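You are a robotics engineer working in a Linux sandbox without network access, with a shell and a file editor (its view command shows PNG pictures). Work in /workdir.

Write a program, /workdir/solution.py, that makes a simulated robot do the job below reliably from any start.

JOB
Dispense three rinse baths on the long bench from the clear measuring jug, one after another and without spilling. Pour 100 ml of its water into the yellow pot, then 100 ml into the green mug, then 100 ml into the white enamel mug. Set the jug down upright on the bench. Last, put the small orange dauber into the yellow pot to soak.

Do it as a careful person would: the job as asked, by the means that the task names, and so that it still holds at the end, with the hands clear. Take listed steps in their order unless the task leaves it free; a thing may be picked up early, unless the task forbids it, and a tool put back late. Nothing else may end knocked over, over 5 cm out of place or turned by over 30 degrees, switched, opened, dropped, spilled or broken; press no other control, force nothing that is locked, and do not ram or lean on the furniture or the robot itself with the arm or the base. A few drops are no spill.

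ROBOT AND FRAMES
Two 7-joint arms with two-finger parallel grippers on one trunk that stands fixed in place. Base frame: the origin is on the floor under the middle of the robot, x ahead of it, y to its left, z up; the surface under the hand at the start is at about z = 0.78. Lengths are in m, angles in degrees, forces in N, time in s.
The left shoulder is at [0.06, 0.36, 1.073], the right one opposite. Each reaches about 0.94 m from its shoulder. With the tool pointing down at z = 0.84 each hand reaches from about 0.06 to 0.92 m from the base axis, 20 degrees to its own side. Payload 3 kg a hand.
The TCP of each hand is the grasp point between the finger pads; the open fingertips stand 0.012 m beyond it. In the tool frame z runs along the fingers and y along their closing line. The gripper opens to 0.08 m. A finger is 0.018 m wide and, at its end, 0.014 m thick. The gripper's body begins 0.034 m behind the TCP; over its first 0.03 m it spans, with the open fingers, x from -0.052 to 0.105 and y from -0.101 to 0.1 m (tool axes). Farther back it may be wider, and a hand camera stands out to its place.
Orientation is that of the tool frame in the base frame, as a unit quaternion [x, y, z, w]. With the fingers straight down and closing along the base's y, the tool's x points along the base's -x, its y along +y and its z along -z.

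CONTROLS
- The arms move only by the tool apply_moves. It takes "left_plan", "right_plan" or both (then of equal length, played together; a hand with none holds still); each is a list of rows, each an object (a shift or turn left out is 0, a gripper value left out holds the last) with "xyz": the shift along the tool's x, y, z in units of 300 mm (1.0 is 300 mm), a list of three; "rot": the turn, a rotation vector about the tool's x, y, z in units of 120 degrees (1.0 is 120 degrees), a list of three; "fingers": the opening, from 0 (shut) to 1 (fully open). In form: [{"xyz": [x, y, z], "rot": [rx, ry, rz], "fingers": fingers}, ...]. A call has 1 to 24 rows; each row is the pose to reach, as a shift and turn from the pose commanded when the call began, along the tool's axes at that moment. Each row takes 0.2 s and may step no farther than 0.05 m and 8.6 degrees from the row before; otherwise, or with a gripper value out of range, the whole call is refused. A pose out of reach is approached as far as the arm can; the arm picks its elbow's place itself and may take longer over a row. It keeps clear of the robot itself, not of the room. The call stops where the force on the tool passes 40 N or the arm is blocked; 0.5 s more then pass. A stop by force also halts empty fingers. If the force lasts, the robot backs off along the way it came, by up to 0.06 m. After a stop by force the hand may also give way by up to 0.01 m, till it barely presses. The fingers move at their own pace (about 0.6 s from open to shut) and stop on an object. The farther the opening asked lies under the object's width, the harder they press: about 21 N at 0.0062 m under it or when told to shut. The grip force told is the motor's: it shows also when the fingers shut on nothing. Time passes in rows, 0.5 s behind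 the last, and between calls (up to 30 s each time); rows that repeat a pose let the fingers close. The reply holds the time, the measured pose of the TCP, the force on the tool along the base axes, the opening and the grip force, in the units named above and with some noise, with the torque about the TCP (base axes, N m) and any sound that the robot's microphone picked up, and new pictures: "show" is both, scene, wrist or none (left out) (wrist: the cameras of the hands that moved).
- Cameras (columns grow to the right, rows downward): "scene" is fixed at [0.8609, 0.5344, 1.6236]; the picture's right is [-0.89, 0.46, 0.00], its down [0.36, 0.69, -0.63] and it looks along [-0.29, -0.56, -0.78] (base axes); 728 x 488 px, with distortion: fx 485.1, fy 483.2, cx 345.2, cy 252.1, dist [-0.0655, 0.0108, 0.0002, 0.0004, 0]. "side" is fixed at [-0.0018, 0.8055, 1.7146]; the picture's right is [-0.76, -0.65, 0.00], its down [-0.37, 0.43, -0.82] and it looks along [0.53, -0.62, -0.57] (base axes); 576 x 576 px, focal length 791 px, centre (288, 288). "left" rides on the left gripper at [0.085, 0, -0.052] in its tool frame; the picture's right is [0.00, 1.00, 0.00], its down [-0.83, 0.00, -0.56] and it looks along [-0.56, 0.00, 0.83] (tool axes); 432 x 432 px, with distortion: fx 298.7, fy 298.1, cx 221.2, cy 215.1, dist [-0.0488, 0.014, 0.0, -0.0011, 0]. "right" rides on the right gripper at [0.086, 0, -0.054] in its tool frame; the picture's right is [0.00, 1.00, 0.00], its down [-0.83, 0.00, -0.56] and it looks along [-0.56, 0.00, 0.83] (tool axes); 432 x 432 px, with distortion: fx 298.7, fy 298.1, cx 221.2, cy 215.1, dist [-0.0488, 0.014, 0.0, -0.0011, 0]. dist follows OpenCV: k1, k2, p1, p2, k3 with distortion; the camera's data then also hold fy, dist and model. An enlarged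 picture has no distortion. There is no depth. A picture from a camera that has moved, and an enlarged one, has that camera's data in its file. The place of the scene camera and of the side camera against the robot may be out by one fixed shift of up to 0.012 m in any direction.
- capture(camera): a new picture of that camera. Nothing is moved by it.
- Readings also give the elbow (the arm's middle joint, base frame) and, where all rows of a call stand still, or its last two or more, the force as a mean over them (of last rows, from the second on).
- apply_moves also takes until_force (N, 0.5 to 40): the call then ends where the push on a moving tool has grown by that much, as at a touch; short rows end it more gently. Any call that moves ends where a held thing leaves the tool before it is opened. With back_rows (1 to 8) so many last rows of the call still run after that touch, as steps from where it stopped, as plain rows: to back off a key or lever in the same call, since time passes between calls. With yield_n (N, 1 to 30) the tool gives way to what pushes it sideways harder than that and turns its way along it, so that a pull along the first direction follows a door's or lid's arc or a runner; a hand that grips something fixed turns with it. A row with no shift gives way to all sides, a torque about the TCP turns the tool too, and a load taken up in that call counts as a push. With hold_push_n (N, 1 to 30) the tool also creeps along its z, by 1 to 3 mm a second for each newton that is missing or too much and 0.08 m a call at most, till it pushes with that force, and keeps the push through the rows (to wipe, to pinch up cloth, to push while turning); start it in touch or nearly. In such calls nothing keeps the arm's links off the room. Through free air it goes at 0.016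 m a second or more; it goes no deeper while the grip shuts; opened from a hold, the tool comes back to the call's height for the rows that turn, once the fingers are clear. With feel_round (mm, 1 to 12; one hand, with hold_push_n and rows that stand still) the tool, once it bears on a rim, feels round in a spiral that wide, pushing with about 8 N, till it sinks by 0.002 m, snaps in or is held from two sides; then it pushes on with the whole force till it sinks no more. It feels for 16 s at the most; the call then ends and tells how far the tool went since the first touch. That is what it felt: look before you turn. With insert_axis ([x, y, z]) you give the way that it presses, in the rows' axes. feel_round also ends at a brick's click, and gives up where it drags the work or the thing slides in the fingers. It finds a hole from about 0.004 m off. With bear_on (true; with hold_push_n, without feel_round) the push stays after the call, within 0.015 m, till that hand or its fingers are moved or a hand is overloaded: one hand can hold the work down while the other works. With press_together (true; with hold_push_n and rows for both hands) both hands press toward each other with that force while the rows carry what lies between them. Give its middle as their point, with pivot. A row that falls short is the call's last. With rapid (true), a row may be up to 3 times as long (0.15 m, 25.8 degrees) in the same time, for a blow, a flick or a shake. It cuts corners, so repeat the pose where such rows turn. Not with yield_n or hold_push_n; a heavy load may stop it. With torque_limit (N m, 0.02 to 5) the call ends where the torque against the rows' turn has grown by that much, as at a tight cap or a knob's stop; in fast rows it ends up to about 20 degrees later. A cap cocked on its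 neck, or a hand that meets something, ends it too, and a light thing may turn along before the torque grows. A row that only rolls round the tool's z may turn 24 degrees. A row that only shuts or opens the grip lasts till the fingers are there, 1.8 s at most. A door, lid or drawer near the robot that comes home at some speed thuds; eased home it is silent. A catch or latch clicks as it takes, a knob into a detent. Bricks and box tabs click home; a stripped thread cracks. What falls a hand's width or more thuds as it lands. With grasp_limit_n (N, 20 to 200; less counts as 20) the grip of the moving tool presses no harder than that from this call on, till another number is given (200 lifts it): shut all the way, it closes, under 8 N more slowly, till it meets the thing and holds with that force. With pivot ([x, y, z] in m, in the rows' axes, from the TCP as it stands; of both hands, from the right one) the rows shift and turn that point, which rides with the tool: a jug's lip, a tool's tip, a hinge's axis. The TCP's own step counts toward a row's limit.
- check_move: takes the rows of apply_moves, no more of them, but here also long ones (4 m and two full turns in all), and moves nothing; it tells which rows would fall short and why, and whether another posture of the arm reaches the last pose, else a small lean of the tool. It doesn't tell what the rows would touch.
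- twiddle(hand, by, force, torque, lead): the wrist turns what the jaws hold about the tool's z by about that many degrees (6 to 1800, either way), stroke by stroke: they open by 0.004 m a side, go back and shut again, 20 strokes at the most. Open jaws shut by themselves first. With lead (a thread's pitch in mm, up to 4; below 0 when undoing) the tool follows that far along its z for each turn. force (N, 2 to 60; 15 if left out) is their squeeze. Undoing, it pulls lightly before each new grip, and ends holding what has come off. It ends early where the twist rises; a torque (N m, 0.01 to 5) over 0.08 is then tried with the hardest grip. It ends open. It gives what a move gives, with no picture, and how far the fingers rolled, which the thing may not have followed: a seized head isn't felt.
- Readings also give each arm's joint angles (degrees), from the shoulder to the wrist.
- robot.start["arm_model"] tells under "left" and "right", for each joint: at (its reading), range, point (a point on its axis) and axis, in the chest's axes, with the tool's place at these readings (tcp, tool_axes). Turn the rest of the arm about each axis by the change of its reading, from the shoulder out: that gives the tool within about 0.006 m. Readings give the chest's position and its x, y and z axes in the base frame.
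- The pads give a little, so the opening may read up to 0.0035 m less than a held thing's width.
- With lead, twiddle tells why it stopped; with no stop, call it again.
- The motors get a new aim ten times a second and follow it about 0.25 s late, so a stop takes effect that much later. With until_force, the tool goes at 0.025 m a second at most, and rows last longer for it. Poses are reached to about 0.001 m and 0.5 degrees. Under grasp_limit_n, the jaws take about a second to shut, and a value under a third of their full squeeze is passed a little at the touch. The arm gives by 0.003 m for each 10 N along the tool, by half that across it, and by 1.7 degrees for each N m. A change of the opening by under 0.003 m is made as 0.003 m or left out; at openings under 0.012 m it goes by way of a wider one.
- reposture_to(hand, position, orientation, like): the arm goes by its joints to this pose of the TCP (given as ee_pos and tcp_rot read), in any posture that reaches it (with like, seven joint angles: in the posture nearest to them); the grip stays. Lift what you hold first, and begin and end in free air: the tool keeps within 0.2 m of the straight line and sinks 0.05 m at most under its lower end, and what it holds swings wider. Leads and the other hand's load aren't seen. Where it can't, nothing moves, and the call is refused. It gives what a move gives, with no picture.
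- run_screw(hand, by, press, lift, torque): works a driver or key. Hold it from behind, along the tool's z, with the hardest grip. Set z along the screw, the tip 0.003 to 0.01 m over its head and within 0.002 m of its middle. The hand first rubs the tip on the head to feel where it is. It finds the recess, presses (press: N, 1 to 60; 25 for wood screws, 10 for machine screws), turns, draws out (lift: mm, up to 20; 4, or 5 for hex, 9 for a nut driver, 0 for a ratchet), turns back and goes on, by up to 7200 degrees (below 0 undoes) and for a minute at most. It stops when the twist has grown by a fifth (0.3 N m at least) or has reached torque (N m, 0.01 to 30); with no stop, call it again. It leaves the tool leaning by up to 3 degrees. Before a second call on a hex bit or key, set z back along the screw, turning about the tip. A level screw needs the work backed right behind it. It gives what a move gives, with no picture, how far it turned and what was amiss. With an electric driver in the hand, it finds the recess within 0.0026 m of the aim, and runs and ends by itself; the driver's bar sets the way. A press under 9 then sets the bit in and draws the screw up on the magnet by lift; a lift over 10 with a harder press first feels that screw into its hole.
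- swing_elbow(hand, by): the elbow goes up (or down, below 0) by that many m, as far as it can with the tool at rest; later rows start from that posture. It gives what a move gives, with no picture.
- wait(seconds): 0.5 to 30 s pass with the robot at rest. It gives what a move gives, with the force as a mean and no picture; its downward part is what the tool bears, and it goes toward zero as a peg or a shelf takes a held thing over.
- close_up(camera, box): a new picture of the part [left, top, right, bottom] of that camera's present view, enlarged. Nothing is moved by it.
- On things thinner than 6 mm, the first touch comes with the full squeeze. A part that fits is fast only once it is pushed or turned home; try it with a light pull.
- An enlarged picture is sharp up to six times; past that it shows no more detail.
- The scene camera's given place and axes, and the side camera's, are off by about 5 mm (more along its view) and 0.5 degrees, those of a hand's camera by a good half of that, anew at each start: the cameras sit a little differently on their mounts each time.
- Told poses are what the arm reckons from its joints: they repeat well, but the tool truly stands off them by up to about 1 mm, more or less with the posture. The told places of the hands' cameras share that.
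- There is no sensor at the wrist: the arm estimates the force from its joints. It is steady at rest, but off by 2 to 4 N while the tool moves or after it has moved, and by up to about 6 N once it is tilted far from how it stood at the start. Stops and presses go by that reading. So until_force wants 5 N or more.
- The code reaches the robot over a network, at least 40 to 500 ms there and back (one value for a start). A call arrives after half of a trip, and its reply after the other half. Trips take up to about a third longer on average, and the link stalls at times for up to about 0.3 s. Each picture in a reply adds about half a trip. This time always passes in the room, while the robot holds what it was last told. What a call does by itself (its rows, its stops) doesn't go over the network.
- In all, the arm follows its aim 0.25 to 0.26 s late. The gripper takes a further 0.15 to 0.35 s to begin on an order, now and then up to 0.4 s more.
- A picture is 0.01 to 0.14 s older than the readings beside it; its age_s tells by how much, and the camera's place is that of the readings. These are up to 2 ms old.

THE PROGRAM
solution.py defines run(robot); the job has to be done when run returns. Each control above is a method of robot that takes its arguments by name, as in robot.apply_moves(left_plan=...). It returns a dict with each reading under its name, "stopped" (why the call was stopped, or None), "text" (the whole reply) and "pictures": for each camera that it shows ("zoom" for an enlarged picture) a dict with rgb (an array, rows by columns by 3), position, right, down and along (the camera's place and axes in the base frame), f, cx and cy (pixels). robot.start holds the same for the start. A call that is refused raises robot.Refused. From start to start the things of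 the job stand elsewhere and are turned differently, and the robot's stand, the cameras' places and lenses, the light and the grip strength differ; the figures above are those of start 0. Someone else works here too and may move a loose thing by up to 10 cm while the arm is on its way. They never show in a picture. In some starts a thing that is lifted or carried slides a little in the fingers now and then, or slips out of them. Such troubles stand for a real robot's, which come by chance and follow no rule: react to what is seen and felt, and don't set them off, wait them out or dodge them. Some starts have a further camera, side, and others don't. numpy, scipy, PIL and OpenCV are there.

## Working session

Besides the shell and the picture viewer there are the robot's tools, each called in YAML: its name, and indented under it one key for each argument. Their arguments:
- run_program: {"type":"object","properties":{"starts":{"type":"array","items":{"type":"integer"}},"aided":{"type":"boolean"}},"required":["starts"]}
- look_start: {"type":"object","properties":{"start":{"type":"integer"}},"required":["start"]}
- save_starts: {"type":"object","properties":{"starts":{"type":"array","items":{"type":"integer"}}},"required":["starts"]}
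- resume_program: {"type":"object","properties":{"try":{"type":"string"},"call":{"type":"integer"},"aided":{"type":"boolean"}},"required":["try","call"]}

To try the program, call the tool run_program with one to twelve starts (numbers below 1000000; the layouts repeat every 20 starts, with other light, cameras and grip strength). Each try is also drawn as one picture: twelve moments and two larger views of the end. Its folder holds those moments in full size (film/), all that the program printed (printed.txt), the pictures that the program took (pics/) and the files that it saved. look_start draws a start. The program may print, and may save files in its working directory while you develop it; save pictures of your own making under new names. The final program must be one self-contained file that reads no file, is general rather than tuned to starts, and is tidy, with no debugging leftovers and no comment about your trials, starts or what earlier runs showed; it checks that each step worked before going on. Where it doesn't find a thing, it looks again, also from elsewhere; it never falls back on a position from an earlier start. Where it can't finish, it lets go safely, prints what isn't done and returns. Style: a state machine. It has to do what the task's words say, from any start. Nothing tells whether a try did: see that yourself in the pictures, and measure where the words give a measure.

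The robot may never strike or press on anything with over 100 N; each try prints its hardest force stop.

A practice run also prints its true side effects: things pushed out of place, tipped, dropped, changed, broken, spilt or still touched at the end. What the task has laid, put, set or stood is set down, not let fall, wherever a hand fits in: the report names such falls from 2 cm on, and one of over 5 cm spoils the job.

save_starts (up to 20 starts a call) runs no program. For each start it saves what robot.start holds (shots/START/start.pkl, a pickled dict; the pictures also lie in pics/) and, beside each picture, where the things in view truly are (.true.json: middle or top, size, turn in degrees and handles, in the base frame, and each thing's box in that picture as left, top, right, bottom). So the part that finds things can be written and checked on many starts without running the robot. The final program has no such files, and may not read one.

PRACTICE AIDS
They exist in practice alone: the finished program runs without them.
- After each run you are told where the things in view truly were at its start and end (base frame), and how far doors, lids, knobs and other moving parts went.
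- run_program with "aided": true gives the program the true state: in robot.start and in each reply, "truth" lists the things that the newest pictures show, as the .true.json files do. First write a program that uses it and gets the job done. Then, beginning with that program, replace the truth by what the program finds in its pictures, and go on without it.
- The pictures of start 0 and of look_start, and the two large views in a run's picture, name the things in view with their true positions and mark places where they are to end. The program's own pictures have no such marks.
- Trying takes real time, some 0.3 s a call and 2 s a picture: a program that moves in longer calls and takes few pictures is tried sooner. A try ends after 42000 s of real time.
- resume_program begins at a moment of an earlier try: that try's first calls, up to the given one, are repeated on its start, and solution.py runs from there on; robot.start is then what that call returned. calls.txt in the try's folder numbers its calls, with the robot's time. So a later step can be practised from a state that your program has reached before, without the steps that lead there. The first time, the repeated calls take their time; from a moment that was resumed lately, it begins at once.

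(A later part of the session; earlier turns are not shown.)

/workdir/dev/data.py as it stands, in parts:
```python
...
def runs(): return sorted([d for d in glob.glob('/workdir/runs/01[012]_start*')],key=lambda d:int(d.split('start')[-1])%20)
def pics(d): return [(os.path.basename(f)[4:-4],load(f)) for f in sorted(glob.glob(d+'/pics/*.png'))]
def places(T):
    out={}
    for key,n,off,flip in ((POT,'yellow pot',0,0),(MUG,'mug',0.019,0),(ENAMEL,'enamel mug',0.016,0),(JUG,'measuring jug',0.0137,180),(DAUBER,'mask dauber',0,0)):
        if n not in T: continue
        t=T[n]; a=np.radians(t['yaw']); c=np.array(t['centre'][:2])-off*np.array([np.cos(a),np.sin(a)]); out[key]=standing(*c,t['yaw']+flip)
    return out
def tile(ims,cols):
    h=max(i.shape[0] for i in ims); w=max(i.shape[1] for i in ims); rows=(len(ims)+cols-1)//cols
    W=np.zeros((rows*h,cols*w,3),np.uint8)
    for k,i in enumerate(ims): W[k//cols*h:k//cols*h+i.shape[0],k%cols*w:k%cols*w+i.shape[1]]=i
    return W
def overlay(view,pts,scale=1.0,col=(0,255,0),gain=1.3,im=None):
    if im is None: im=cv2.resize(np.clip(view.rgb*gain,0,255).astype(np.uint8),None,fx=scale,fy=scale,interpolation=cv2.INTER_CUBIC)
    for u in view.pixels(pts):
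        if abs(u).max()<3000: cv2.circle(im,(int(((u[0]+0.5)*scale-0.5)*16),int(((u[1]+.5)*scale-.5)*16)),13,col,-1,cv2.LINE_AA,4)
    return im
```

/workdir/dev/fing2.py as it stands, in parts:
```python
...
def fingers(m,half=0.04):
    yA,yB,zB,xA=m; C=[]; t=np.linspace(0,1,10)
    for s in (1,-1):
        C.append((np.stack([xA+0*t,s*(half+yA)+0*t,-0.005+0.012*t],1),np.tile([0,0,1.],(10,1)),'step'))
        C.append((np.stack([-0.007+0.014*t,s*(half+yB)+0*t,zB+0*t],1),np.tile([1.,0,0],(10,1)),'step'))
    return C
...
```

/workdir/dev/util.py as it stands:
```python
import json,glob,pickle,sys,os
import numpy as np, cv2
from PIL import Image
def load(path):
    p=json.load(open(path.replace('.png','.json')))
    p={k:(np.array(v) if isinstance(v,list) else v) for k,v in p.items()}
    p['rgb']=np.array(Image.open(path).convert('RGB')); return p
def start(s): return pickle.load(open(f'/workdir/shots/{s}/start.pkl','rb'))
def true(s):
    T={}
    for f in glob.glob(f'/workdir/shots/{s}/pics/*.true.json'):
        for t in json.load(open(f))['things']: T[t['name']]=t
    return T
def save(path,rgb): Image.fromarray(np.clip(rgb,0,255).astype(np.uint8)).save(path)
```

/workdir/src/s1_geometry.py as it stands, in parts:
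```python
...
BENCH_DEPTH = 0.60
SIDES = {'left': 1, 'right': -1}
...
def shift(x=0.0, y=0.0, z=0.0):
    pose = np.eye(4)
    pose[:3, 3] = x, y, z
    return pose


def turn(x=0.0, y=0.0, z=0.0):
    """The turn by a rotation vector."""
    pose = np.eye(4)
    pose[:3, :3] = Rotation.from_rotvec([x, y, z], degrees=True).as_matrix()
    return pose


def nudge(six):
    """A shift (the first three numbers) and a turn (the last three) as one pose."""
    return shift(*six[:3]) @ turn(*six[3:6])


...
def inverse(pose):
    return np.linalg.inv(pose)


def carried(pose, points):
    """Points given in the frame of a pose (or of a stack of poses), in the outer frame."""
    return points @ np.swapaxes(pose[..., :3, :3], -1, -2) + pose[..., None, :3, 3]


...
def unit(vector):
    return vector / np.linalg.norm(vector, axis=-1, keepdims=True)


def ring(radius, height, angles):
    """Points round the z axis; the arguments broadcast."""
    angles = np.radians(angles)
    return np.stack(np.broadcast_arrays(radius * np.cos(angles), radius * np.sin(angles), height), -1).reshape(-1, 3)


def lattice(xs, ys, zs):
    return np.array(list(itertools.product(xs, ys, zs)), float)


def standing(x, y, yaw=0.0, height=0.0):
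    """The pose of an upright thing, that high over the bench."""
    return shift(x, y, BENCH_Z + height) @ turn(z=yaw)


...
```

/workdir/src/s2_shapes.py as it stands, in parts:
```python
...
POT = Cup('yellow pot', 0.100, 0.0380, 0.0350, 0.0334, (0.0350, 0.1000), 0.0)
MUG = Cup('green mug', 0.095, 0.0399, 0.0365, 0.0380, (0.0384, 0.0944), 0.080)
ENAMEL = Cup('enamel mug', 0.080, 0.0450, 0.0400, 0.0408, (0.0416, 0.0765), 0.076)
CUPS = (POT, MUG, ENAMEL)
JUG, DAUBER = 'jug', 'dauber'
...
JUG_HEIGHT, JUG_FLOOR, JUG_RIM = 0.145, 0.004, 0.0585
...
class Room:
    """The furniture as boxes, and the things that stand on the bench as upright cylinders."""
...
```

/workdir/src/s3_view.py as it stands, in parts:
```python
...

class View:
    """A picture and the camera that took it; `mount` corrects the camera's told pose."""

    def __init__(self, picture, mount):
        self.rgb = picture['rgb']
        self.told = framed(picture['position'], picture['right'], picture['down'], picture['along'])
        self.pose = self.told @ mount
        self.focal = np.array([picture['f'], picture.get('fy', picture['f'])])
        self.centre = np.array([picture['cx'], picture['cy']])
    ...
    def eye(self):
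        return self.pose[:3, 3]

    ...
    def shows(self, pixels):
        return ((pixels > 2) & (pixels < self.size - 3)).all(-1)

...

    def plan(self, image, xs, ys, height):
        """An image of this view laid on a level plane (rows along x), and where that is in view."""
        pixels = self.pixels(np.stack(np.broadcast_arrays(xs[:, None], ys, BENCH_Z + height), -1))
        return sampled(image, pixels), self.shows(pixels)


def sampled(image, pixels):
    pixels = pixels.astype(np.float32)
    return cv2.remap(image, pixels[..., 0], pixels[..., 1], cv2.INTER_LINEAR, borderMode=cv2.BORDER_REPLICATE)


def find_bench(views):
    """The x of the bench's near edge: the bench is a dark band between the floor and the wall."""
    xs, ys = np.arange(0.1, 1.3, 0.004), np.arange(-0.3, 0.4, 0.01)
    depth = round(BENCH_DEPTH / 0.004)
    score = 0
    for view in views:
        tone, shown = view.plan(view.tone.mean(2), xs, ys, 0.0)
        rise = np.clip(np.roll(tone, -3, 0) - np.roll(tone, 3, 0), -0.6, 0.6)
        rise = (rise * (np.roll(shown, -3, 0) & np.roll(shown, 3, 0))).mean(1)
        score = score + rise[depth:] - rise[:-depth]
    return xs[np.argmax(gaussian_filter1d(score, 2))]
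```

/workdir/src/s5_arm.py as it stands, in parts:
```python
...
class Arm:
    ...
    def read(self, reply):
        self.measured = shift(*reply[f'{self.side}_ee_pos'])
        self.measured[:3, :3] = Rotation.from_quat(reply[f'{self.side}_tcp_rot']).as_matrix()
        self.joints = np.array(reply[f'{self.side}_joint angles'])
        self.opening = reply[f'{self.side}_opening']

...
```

View /workdir/dev/m.png

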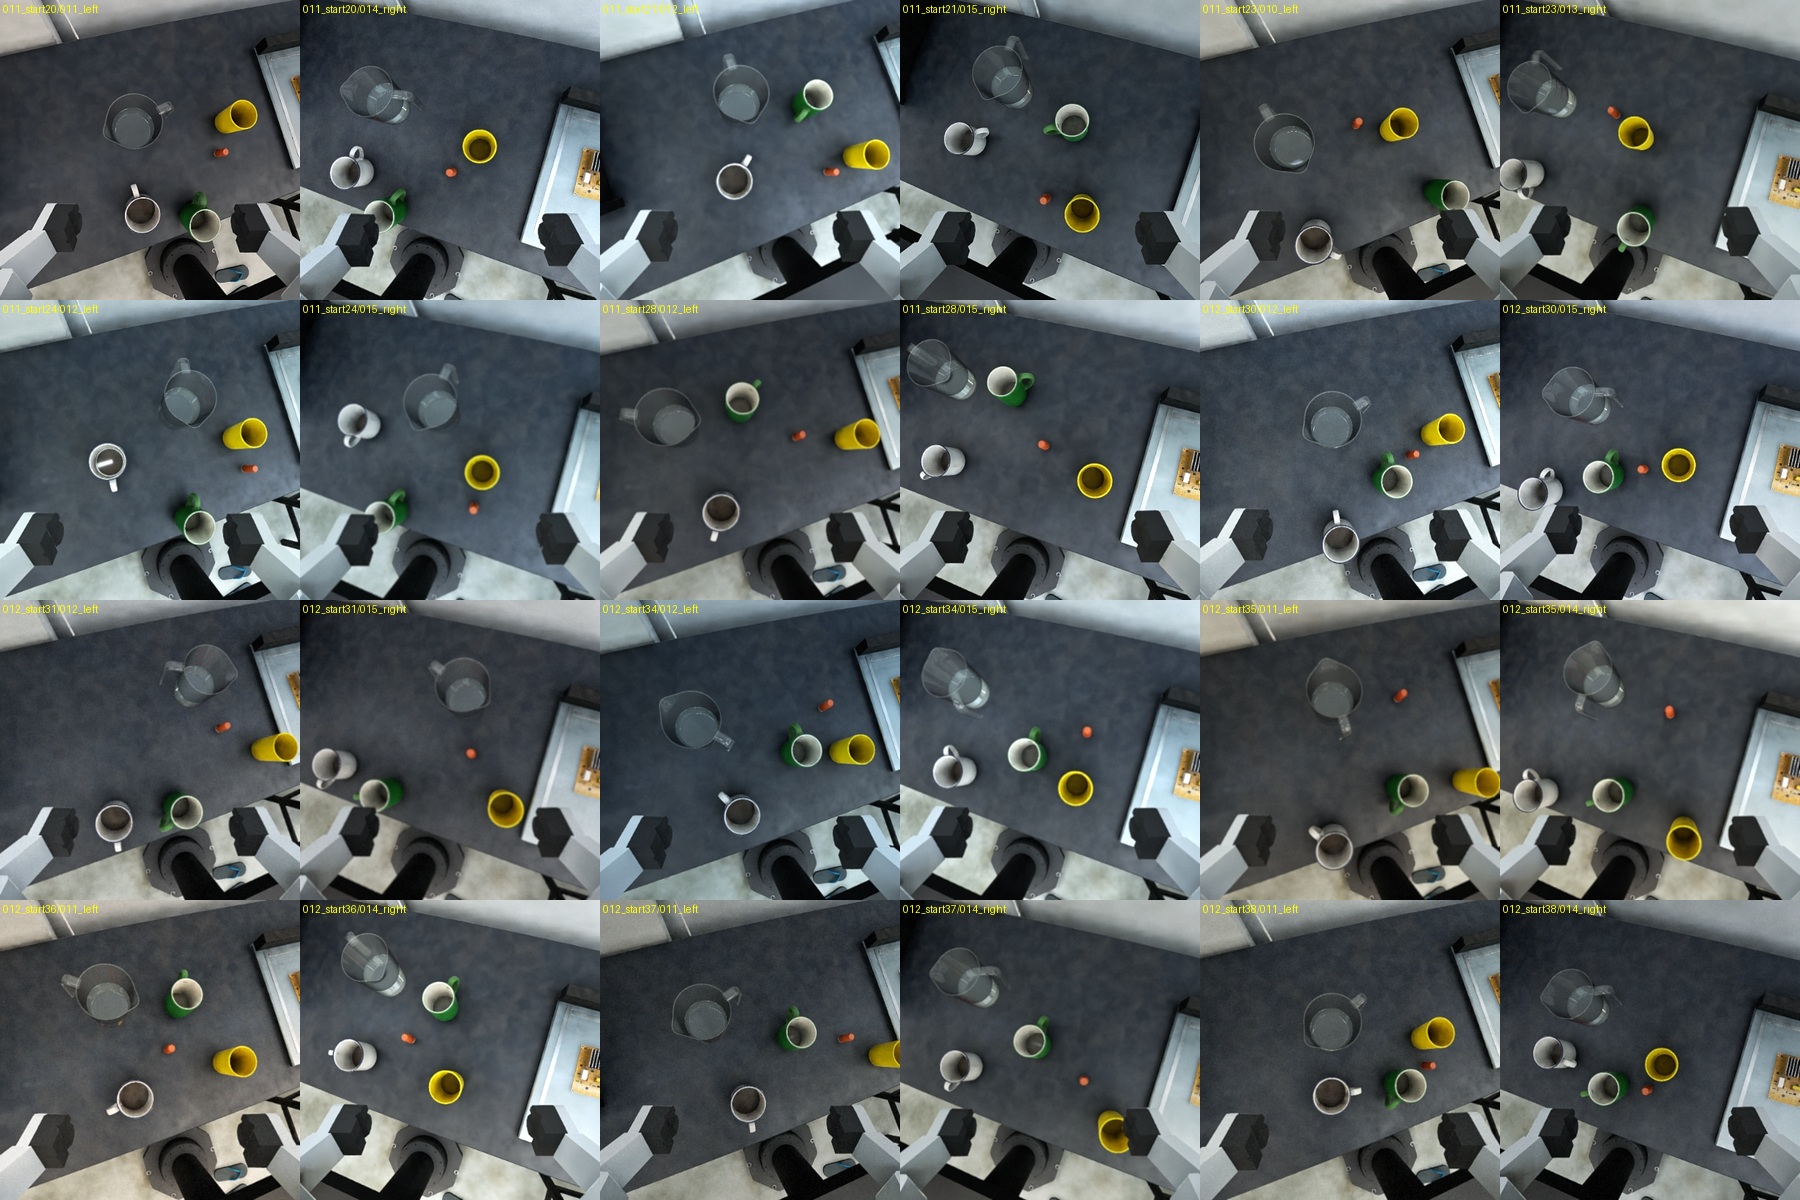

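```bash
cd /workdir; python3 - <<'E'
p='src/s3_view.py'; s=open(p).read()
s=s.replace('''    def plan(self, image''','''    def coloured(self, name):
        """How surely each pixel has that colour."""
        blurred = cv2.GaussianBlur(self.rgb.astype(np.float32), (0, 0), 0.7)
        hue, saturation, value = cv2.split(cv2.cvtColor(blurred, cv2.COLOR_RGB2HSV))
        if name == 'pale':
            return ((saturation < 0.3) & (value > 60)).astype(np.float32)
        low, high, least = COLOURS[name]
        return ((hue > low) & (hue < high) & (saturation > least) & (value > 14)).astype(np.float32)

    def plan(self, image''')
s=s.replace('''class View:''','''COLOURS = {'yellow': (34, 68, 0.55), 'green': (85, 165, 0.33), 'orange': (4, 28, 0.45)}   # hues, least saturation


class View:''')
s=s[:s.index('def find_bench')]+'''def edge_offsets(view, points, ridge, width):
    """Look across a curve for an edge (or a thin bright ridge) within about that width.

    Gives the curve's normals in the picture, how far along them the edge lies, how sure that is,
    and the width, all in pixels.
    """
    pixels = view.pixels(points)
    along = np.gradient(pixels, axis=0)
    along /= np.linalg.norm(along, axis=1, keepdims=True) + 1e-9
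    normals = along[:, ::-1] * [-1, 1]
    scale = view.scale(points.mean(0))
    spread = max(width * scale, 0.8)
    offsets = np.arange(-int(3 * spread + 6), int(3 * spread + 6) + 0.1, 0.5)
    across = pixels[:, None] + normals[:, None] * offsets[:, None]
    profile = sum(sampled(view.tone, across + k * along[:, None]) for k in (-2, 0, 2)) / 3
    if ridge:
        blur = 2 * max(0.0008 * scale, 0.8)
        strength = np.maximum(-gaussian_filter1d(profile.mean(2), blur, axis=1, order=2) * blur ** 2, 0) ** 2
    else:
        strength = ((gaussian_filter1d(profile, 1.5, axis=1, order=1) * 1.5) ** 2).sum(2)
    weights = strength / (strength.max(1, keepdims=True) + 0.02 ** 2) * np.exp(-0.5 * (offsets / spread) ** 2)
    found = (weights * offsets).sum(1) / (weights.sum(1) + 1e-9)
    return normals, found, weights.max(1) * view.shows(pixels), spread


def fit_edges(views, model, guess, doubt, widths):
    """Fit the numbers of a model to the edges in the views, within ever narrower widths.

    `model(numbers, view)` lists curves as (points, is a ridge); `doubt` tells how far each number may
    be off the guess. Gives the numbers and, for each view, how well each curve lies on an edge (0 to 1).
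    """
    guess, doubt = np.asarray(guess, float), np.asarray(doubt, float)
    numbers = guess.copy()
    for width in widths:
        normal, pull, support = np.diag(doubt ** -2), (guess - numbers) / doubt ** 2, []
        for view in views:
            curves = model(numbers, view)
            varied = [model(numbers + change, view) for change in np.diag(doubt * 1e-3)]
            support.append([])
            for k, (points, ridge) in enumerate(curves):
                normals, found, sure, spread = edge_offsets(view, points, ridge, width)
                moves = view.pixels(np.stack([other[k][0] for other in varied])) - view.pixels(points)
                slopes = (moves * normals).sum(2) / (doubt * 1e-3)[:, None]
                normal += slopes * sure @ slopes.T / spread ** 2
                pull += slopes @ (sure * found) / spread ** 2
                support[-1].append(sure.sum() / max(view.shows(view.pixels(points)).sum(), 5))
        numbers = numbers + np.linalg.solve(normal, pull)
    return numbers, np.array(support)


def calibrate(picture, tool):
    """The error in a hand camera's mount, from where it sees the edges of the open fingers."""
    view, steps = View(picture, np.eye(4)), np.linspace(0, 1, 10)
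    edges = [lattice([0.0104], [sign * 0.0485], 0.012 * steps - 0.0039) for sign in (1, -1)]
    edges += [lattice(0.014 * steps - 0.0054, [sign * 0.0475], [-0.0059]) for sign in (1, -1)]
    points = np.vstack(edges)
    outward = np.sign(points) * [0, 0.0012, 0]
    shifts = lattice(np.arange(-9, 10), np.arange(-9, 10), np.arange(-13.5, 14, 1.5)) / 1000
    outside, inside = (sampled(view.tone.mean(2), view.pixels(
        carried(tool, points + side * outward) - (shifts @ view.told[:3, :3].T)[:, None])) for side in (1, -1))
    rough = shifts[np.clip(outside - inside, -1, 0.7).mean(1).argmax()]

    def model(six, _):
        return [(carried(view.told @ inverse(view.told @ nudge(six)) @ tool, edge), False) for edge in edges]

    six, _ = fit_edges([view], model, [*rough, 0, 0, 0], [0.003] * 3 + [0.005, 0.005, 0.17],
                       [0.0007, 0.0005, 0.0003, 0.0003, 0.0002])
    return nudge(six)


'''+s[s.index('def find_bench'):]
open(p,'w').write(s)
E
cat > src/s4_find.py <<'E'
from s2_shapes import *  # BUILD-DROP
from s3_view import *  # BUILD-DROP


# ---------------------------------------------------------------- finding the things

GRID = 0.0015


def annulus(inner, outer):
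    """An averaging kernel on the search grid, and the doubled direction of each of its cells."""
    x, y = np.meshgrid(*[np.arange(-int(outer / GRID) - 1, int(outer / GRID) + 2) * GRID] * 2, indexing='ij')
    radius = np.hypot(x, y)
    kernel = np.clip(np.minimum(radius - inner, outer - radius) / GRID + 0.5, 0, 1)
    return (kernel / kernel.sum()).astype(np.float32), (2 * np.arctan2(y, x)).astype(np.float32)


def rim_scores(view, thing, xs, ys):
    """For each place on the grid, how much the view looks like the rim of that cup or of the jug there."""
    radius, height = (JUG_RIM, JUG_HEIGHT) if thing == JUG else thing.seam
    tone, shown = view.plan(view.tone, xs, ys, height)
    dx, dy = np.gradient(tone, axis=(0, 1))
    power = (dx * dx + dy * dy).sum(2) + (0.03 if thing == JUG else 0.07) ** 2
    kernel, doubled = annulus(radius - 0.0025, radius + 0.0025)
    score = (cv2.filter2D((dx * dx - dy * dy).sum(2) / power * shown, -1, kernel * np.cos(doubled))
             + cv2.filter2D(2 * (dx * dy).sum(2) / power * shown, -1, kernel * np.sin(doubled)))

    def share(colour, inner, outer):
        return cv2.filter2D(view.plan(view.coloured(colour), xs, ys, height)[0], -1, annulus(inner, outer)[0])

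    if thing == POT:
        return score * share('yellow', 0, 0.034)
    if thing == MUG:
        return score * share('pale', 0.02, 0.034) * np.minimum(share('green', 0.04, 0.05) / 0.15, 1)
    if thing == ENAMEL:
        return score * share('pale', 0.025, 0.04) * np.maximum(1 - 1.5 * share('green', 0.04, 0.047), 0)
    return score


def find_rim(views, thing, room):
    """The likeliest place of a cup or the jug on the bench, clear of the other things, and its score."""
    xs, ys = np.arange(room.edge - 0.05, room.edge + BENCH_DEPTH, GRID), np.arange(-0.46, 0.46, GRID)
    scores = np.maximum([rim_scores(view, thing, xs, ys) for view in views], 0)
    total = maximum_filter(scores, (1, 5, 5)).sum(0) + 0.1 * scores.sum(0)
    total[(xs < room.edge + 0.01) | (xs > xs[-1] - 0.05)] = 0
    for other, pose in room.things.items():
        if other in CUPS and other != thing:
            total[np.hypot(xs[:, None] - pose[0, 3], ys - pose[1, 3]) < 0.06] = 0
    i, j = np.unravel_index(total.argmax(), total.shape)
    return xs[i], ys[j], scores[:, i - 2:i + 3, max(j - 2, 0):j + 3].max((1, 2))
E
cat > dev/t_find.py <<'E'
from data import *
from s4_find import *
import time
def mounts(P):
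    M={}
    for n,p in P[:4]:
        if n in SIDES: M[n]=calibrate(p,start_tool(p))
    return M
def start_tool(p):
    # the tool pose is not in the picture's file: the told mount differs from start to start
    raise NotImplementedError
if __name__=='__main__':
    R={}
    for d in runs():
        s=int(d.split('start')[-1]); P=pics(d); pl=places(true(s%20)); st=start(s); room=Room(find_bench([View(st['pictures'][k],np.eye(4)) for k in SIDES]))
        M={k:calibrate(st['pictures'][k],shift(*st[k+'_ee_pos'])@turn(*Rotation.from_quat(st[k+'_tcp_rot']).as_rotvec(degrees=True))) for k in SIDES}
        V=[View(p,M[n]) for n,p in P[4:] if n in SIDES]; t=time.time(); line=f'{s:2d} '
        for name,vs in (('both',V[:2]),('L',V[:1]),('R',V[1:2]),('pL',V[2:3]),('pR',V[3:])):
            room.things={}
            for th in (*CUPS,JUG):
                x,y,sc=find_rim(vs,th,room); e=np.hypot(x-pl[th][0,3],y-pl[th][1,3]); room.things[th]=pl[th]
                R.setdefault((name,getattr(th,'name',th)),[]).append((s,e*1000,sc.max()))
    for k,v in R.items():
        v=np.array(v); ok=v[:,1]<15
        print(k,'err med/max %.1f %.1f'%(np.median(v[ok,1]),v[ok,1].max()),'score',np.round(np.percentile(v[ok,2],[0,10,50]),2),'wrong',[(int(a),int(b),round(float(c),2)) for a,b,c in v[~ok]])
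E
```

```text
(no output)
```

save_starts:
  starts: [20,21,22,23,24,26,27,28,29,30,31,33,34,35,36,37,38,39]

```text
shots/20: start.pkl, pics/000_scene.true.json, pics/000_right.true.json, pics/000_left.true.json, pics/000_side.true.json
shots/21: start.pkl, pics/000_scene.true.json, pics/000_right.true.json, pics/000_left.true.json, pics/000_side.true.json
shots/22: start.pkl, pics/000_scene.true.json, pics/000_right.true.json, pics/000_left.true.json, pics/000_side.true.json
shots/23: start.pkl, pics/000_scene.true.json, pics/000_right.true.json, pics/000_left.true.json, pics/000_side.true.json
shots/24: start.pkl, pics/000_scene.true.json, pics/000_right.true.json, pics/000_left.true.json, pics/000_side.true.json
shots/26: start.pkl, pics/000_scene.true.json, pics/000_right.true.json, pics/000_left.true.json, pics/000_side.true.json
shots/27: start.pkl, pics/000_scene.true.json, pics/000_right.true.json, pics/000_left.true.json, pics/000_side.true.json
shots/28: start.pkl, pics/000_scene.true.json, pics/000_right.true.json, pics/000_left.true.json, pics/000_side.true.json
shots/29: start.pkl, pics/000_scene.true.json, pics/000_right.true.json, pics/000_left.true.json, pics/000_side.true.json
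shots/30: start.pkl, pics/000_scene.true.json, pics/000_right.true.json, pics/000_left.true.json, pics/000_side.true.json
shots/31: start.pkl, pics/000_scene.true.json, pics/000_right.true.json, pics/000_left.true.json, pics/000_side.true.json
shots/33: start.pkl, pics/000_scene.true.json, pics/000_right.true.json, pics/000_left.true.json, pics/000_side.true.json
shots/34: start.pkl, pics/000_scene.true.json, pics/000_right.true.json, pics/000_left.true.json, pics/000_side.true.json
shots/35: start.pkl, pics/000_scene.true.json, pics/000_right.true.json, pics/000_left.true.json, pics/000_side.true.json
shots/36: start.pkl, pics/000_scene.true.json, pics/000_right.true.json, pics/000_left.true.json, pics/000_side.true.json
shots/37: start.pkl, pics/000_scene.true.json, pics/000_right.true.json, pics/000_left.true.json, pics/000_side.true.json
shots/38: start.pkl, pics/000_scene.true.json, pics/000_right.true.json, pics/000_left.true.json, pics/000_side.true.json
shots/39: start.pkl, pics/000_scene.true.json, pics/000_right.true.json, pics/000_left.true.json, pics/000_side.true.json
```

```bash
cd /workdir/dev; time python3 t_find.py
```

```text
('both', 'yellow pot') err med/max 1.7 3.5 score [0.54 0.9  0.93] wrong []
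('both', 'green mug') err med/max 2.8 4.9 score [0.55 0.57 0.69] wrong []
('both', 'enamel mug') err med/max 2.2 3.9 score [0.54 0.57 0.63] wrong []
('both', 'jug') err med/max 2.7 5.1 score [0.62 0.63 0.74] wrong []
('L', 'yellow pot') err med/max 2.1 5.0 score [0.75 0.89 0.92] wrong [(22, 70, 0.37), (37, 71, 0.37)]
('L', 'green mug') err med/max 3.1 10.2 score [0.23 0.46 0.62] wrong []
('L', 'enamel mug') err med/max 1.8 5.2 score [0.51 0.51 0.63] wrong []
('L', 'jug') err med/max 2.3 5.0 score [0.61 0.62 0.72] wrong []
('R', 'yellow pot') err med/max 1.7 5.8 score [0.54 0.9  0.93] wrong []
('R', 'green mug') err med/max 3.9 7.1 score [0.25 0.28 0.66] wrong []
('R', 'enamel mug') err med/max 2.9 6.8 score [0.47 0.55 0.58] wrong [(22, 366, 0.38)]
('R', 'jug') err med/max 4.2 6.9 score [0.51 0.57 0.6 ] wrong []
('pL', 'yellow pot') err med/max 6.5 14.8 score [0.53 0.58 0.65] wrong [(29, 21, 0.61)]
('pL', 'green mug') err med/max 3.2 10.5 score [0.71 0.75 0.81] wrong []
('pL', 'enamel mug') err med/max 2.8 9.5 score [0.6  0.61 0.65] wrong []
('pL', 'jug') err med/max 3.8 7.4 score [0.4  0.43 0.5 ] wrong [(22, 443, 0.39), (26, 321, 0.41), (28, 483, 0.42), (31, 493, 0.35), (12, 21, 0.38), (33, 371, 0.36), (35, 398, 0.38), (36, 138, 0.35)]
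('pR', 'yellow pot') err med/max 2.0 7.1 score [0.77 0.8  0.87] wrong []
('pR', 'green mug') err med/max 3.2 6.5 score [0.61 0.65 0.83] wrong []
('pR', 'enamel mug') err med/max 5.6 12.3 score [0.59 0.62 0.72] wrong []
('pR', 'jug') err med/max 5.9 11.9 score [0.41 0.43 0.49] wrong [(22, 370, 0.43), (31, 356, 0.36), (35, 506, 0.34), (36, 339, 0.41)]
real	1m4.456s
user	0m56.486s
sys	0m8.262s
```

```bash
cd /workdir; cat > dev/t_handle.py <<'E'
from data import *
from s4_find import *
def tool_of(st,k): return shift(*st[k+'_ee_pos'])@turn(*Rotation.from_quat(st[k+'_tcp_rot']).as_rotvec(degrees=True))
st=start(0); M={k:calibrate(st['pictures'][k],tool_of(st,k)) for k in SIDES}
D='../runs/007_start0/pics/'
V=[View(load(D+n+'_zoom.png'),M[c]) for n,c in zip(['008','013','019','024','030','035','107','113'],['left']*6+['right']*2)]
for v,c in zip(V,[0]*6+[1]*2): v.cam=c; v.own=False
own=View(load('../runs/006_start0/pics/010_left.png'),M['left']); own.cam=0; own.own=True; V.append(own)
def sides(eye,r0,k,zs):
    a0=np.degrees(np.arctan2(eye[1],eye[0])); da=np.degrees(np.arccos(np.clip((r0+k*eye[2])/np.hypot(*eye[:2]),-1,1)))
    return [ring(r0+k*zs,zs,a0+s*da) for s in (1,-1)]
def tube(line,eye,t,w):
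    tan=unit(np.gradient(line,axis=0)); n=np.cross(tan,[0,1,0]); v=line-eye; mn,mb=v[:,1],-(v*n).sum(1); nrm=np.hypot(t*mn,w*mb)
    off=(t*t*mn/nrm)[:,None]*n+(w*w*mb/nrm)[:,None]*[0,1,0]; return [line+off,line-off]
N='x y yaw R zr A w rw zw rb ro0 ko hx0 hx1 hz0 hz1 t w2 tt ox oy oyaw'.split()
x0=[0.7657,0.1265,100,0.0585,0.145,0.0115,12.3,0.0514,0.0565,0.048,0.0498,0.065,-0.0945,-0.0945,0.133,0.133,0.004,0.0102,0.004,0,0,0]+[0]*6
sd=[0.003,0.003,1,0.001,0.001,0.001,1,0.001,0.002,0.001,0.001,0.01,0.003,0.003,0.003,0.003,0.002,0.002,0.002,0.002,0.002,1]+[0.3]*6
def model(x,view):
    p=dict(zip(N,x)); T=standing(p['x'],p['y'],p['yaw'])
    if view.own: T=T@nudge([p['ox'],p['oy'],0,0,0,p['oyaw']])
    piv=view.pose@shift(0,0.035,0.09); T=piv@turn(*-x[len(N)+3*view.cam:][:3])@inverse(piv)@T
    eye=carried(inverse(T),view.eye[None])[0]; a=np.arange(-180,180,3.); a0=np.degrees(np.arctan2(eye[1],eye[0]))
    C=[(ring(p['R']+p['A']*np.exp(-0.5*(a/p['w'])**2),p['zr'],a),True),(ring(p['rw'],p['zw'],a[::2]),False),(ring(p['rb'],0.0044,a0+np.linspace(-63,63,24)),False)]
    C+=[(c,False) for c in sides(eye,p['ro0'],p['ko'],np.linspace(0.06,0.11,10))]
    bar=np.stack([np.linspace(p['hx0'],p['hx1'],12),np.zeros(12),np.linspace(0.045,0.112,12)],1); top=np.stack([np.linspace(-0.064,-0.082,8),np.zeros(8),np.linspace(p['hz0'],p['hz1'],8)],1)
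    C+=[(c,False) for c in tube(bar,eye,p['t'],p['w2'])+tube(top,eye,p['tt'],p['w2'])]
    return [(carried(T,c),r) for c,r in C]
x,sup=fit_edges(V,model,x0,sd,[0.003,0.002,0.002,0.0015,0.001,0.001,0.0007,0.0007,0.0005,0.0005,0.0004,0.0004])
print({n:round(float(a),5) for n,a in zip(N,x)},np.round(x[len(N):],2)); print(np.round(sup,2))
save('m.png',tile([overlay(v,np.vstack([c for c,r in model(x,v)]),1.3) for v in V],3))
E
cd dev; python3 t_handle.py
```

```text
{'x': 0.76451, 'y': 0.12618, 'yaw': 99.85489, 'R': 0.05871, 'zr': 0.14454, 'A': 0.01166, 'w': 12.2294, 'rw': 0.05169, 'zw': 0.05564, 'rb': 0.04862, 'ro0': 0.04995, 'ko': 0.06632, 'hx0': -0.09401, 'hx1': -0.09604, 'hz0': 0.13409, 'hz1': 0.13448, 't': 0.0036, 'w2': 0.0105, 'tt': 0.00549, 'ox': 0.00116, 'oy': -0.00045, 'oyaw': -0.71464} [-0.2  -0.12  0.14 -0.3   0.19 -0.02]
[[0.87 0.7  0.51 0.64 0.81 0.51 0.69 0.85 0.44]
 [0.92 0.82 0.81 0.86 0.87 0.62 0.58 0.92 0.14]
 [0.58 0.49 0.89 0.93 0.82 0.76 0.63 0.9  0.98]
 [0.34 0.68 0.87 0.62 0.95 0.29 0.38 0.82 0.48]
 [0.33 0.58 0.74 0.77 0.8  0.47 0.28 0.68 0.31]
 [0.86 0.7  0.89 0.95 0.9  0.73 0.92 0.86 0.23]
 [0.97 0.75 0.64 0.42 0.96 0.39 0.48 0.82 0.58]
 [0.92 0.51 0.8  0.31 0.84 0.45 0.78 0.91 0.7 ]
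 [0.59 0.63 0.8  0.91 0.   0.85 0.58 0.79 0.85]]
```

View /workdir/dev/m.png

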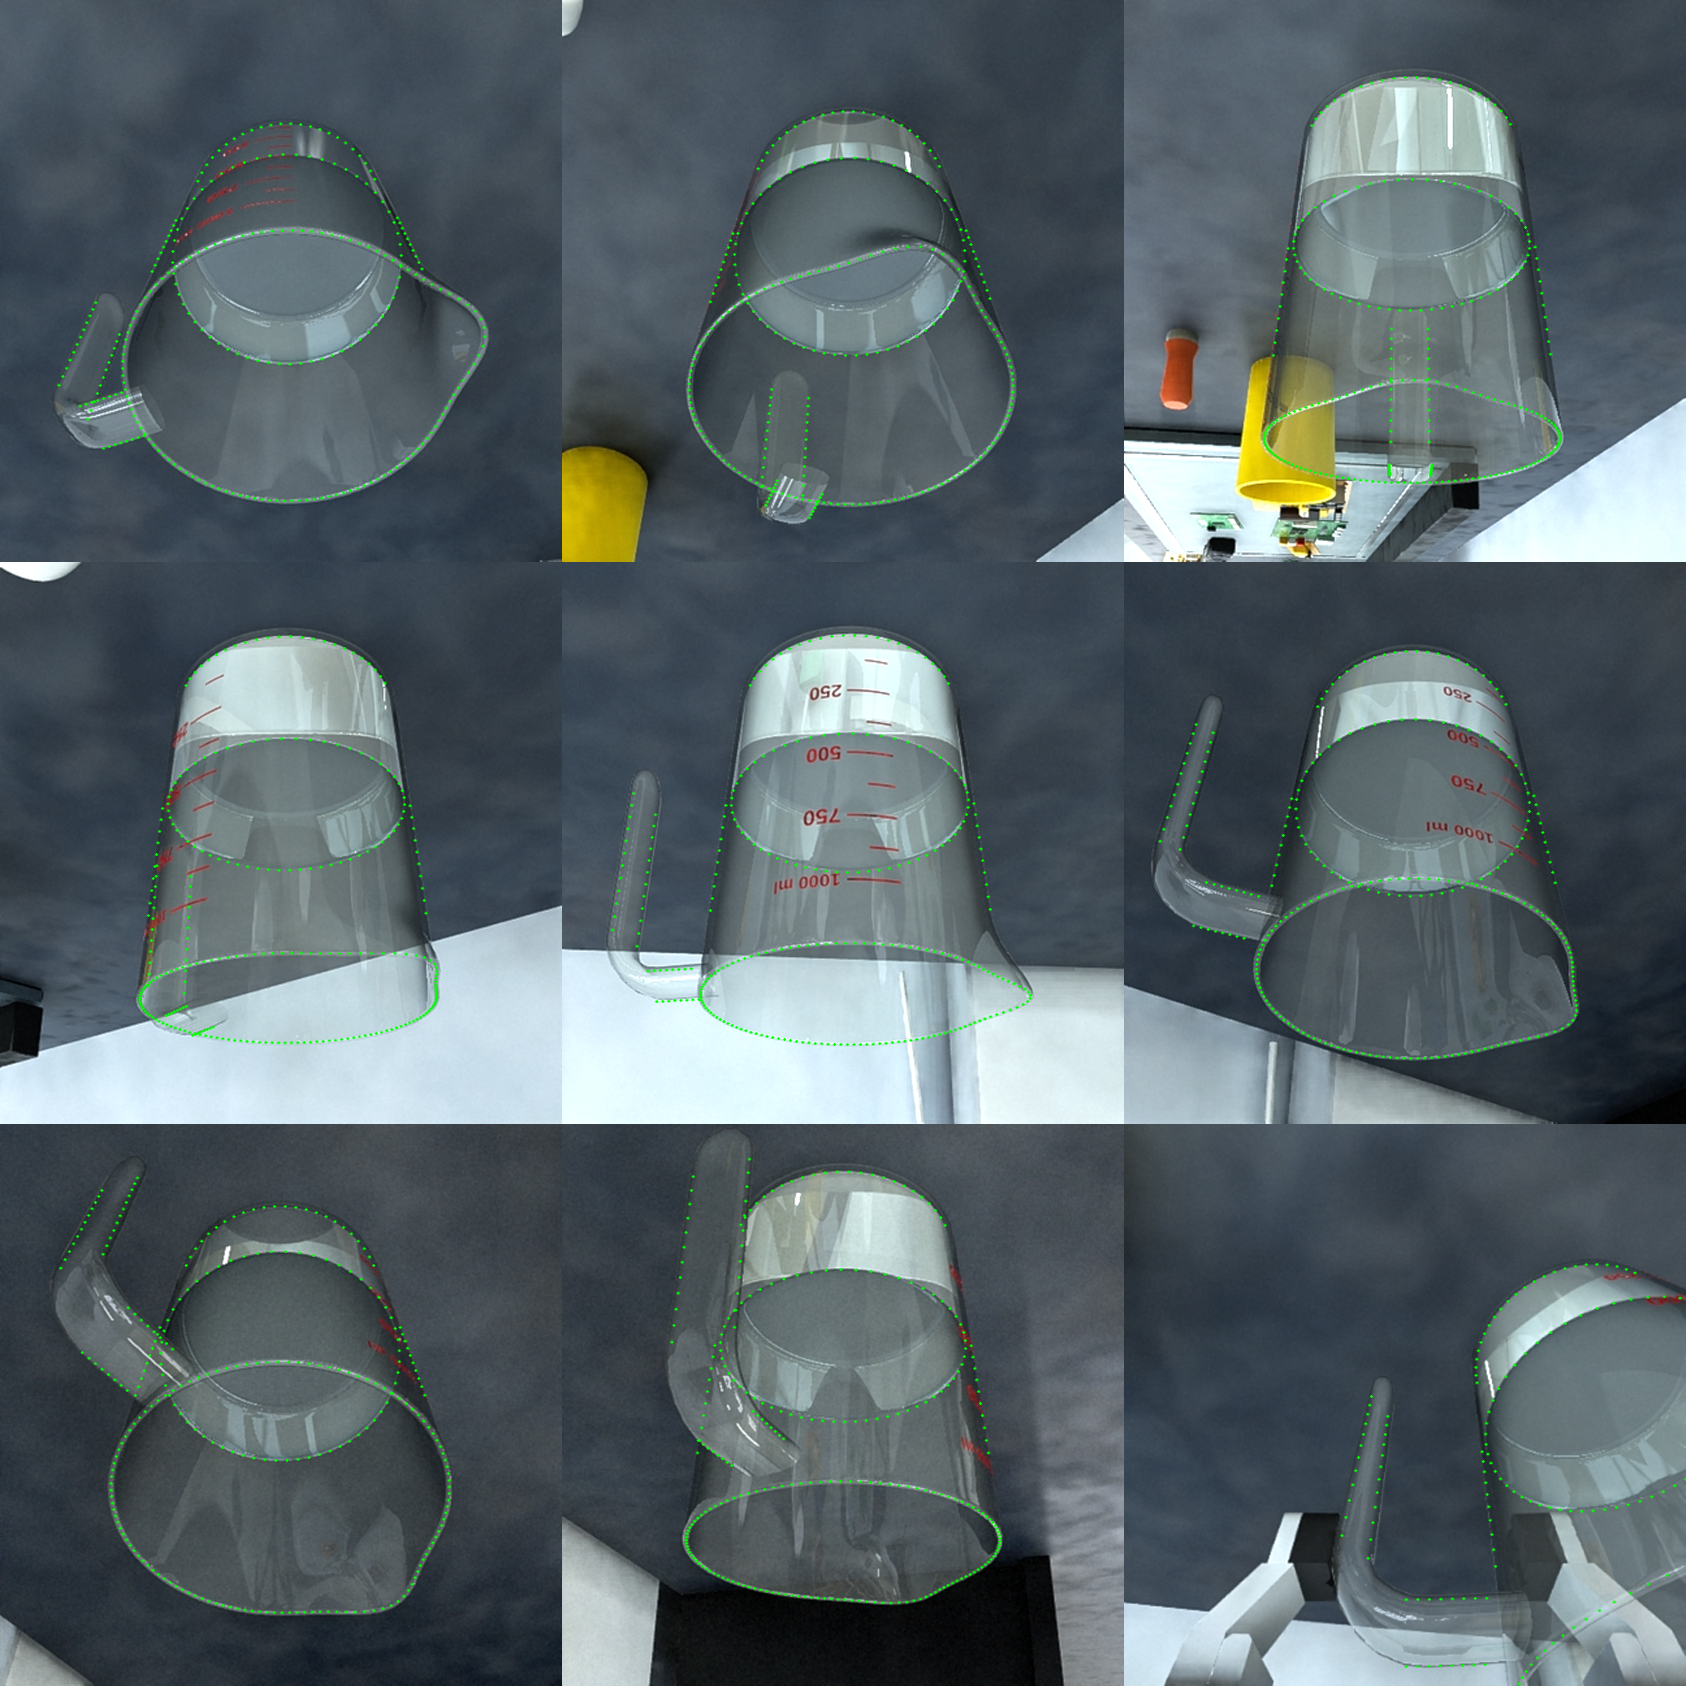

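```bash
cd /workdir/dev; sed -i 's/-0.0945,-0.0945,0.133,0.133,0.004,0.0102,0.004,/-0.0935,-0.0955,0.134,0.1345,0.0052,0.0105,0.0055,/; s/\[0.003,0.002,0.002,0.0015,0.001,0.001,0.0007/[0.0015,0.001,0.001,0.0007/' t_handle.py; cat >> t_handle.py <<'E'
p=dict(zip(N,x)); ims=[]
for v in (V[4],V[5],V[8]):
    T=standing(p['x'],p['y'],p['yaw'])
    if v.own: T=T@nudge([p['ox'],p['oy'],0,0,0,p['oyaw']])
    piv=v.pose@shift(0,0.035,0.09); T=piv@turn(*-x[len(N):][:3])@inverse(piv)@T
    X,Z=np.meshgrid(np.arange(-0.11,-0.04,0.0002),np.arange(0.16,-0.01,-0.0002)); P=np.stack([X,0*X,Z],-1)
    im=np.clip((sampled(v.rgb,v.pixels(carried(T,P))).astype(float)-30)*3,0,255).astype(np.uint8)
    for gx in range(0,350,50): im[::6,gx]=(0,255,0)
    for gz in range(0,850,50): im[gz,::6]=(0,255,0)
    ims.append(im)
save('m.png',tile(ims,3))
E
python3 t_handle.py
```

```text
{'x': 0.76451, 'y': 0.12619, 'yaw': 99.87058, 'R': 0.05871, 'zr': 0.14456, 'A': 0.01166, 'w': 12.22605, 'rw': 0.05168, 'zw': 0.05568, 'rb': 0.0486, 'ro0': 0.04994, 'ko': 0.06631, 'hx0': -0.09393, 'hx1': -0.09596, 'hz0': 0.13415, 'hz1': 0.13453, 't': 0.00369, 'w2': 0.01049, 'tt': 0.00544, 'ox': 0.00111, 'oy': -0.00045, 'oyaw': -0.85224} [-0.2  -0.12  0.14 -0.3   0.19 -0.02]
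[[0.88 0.7  0.51 0.65 0.81 0.46 0.73 0.84 0.4 ]
 [0.92 0.82 0.81 0.86 0.87 0.61 0.59 0.92 0.13]
 [0.58 0.49 0.89 0.92 0.81 0.76 0.64 0.91 0.99]
 [0.34 0.68 0.87 0.62 0.95 0.3  0.36 0.83 0.51]
 [0.33 0.58 0.74 0.76 0.81 0.38 0.26 0.68 0.27]
 [0.86 0.7  0.88 0.96 0.9  0.86 0.92 0.85 0.18]
 [0.97 0.75 0.64 0.42 0.96 0.39 0.48 0.83 0.55]
 [0.92 0.5  0.8  0.31 0.84 0.44 0.77 0.91 0.66]
 [0.58 0.64 0.8  0.91 0.   0.83 0.58 0.74 0.84]]
```

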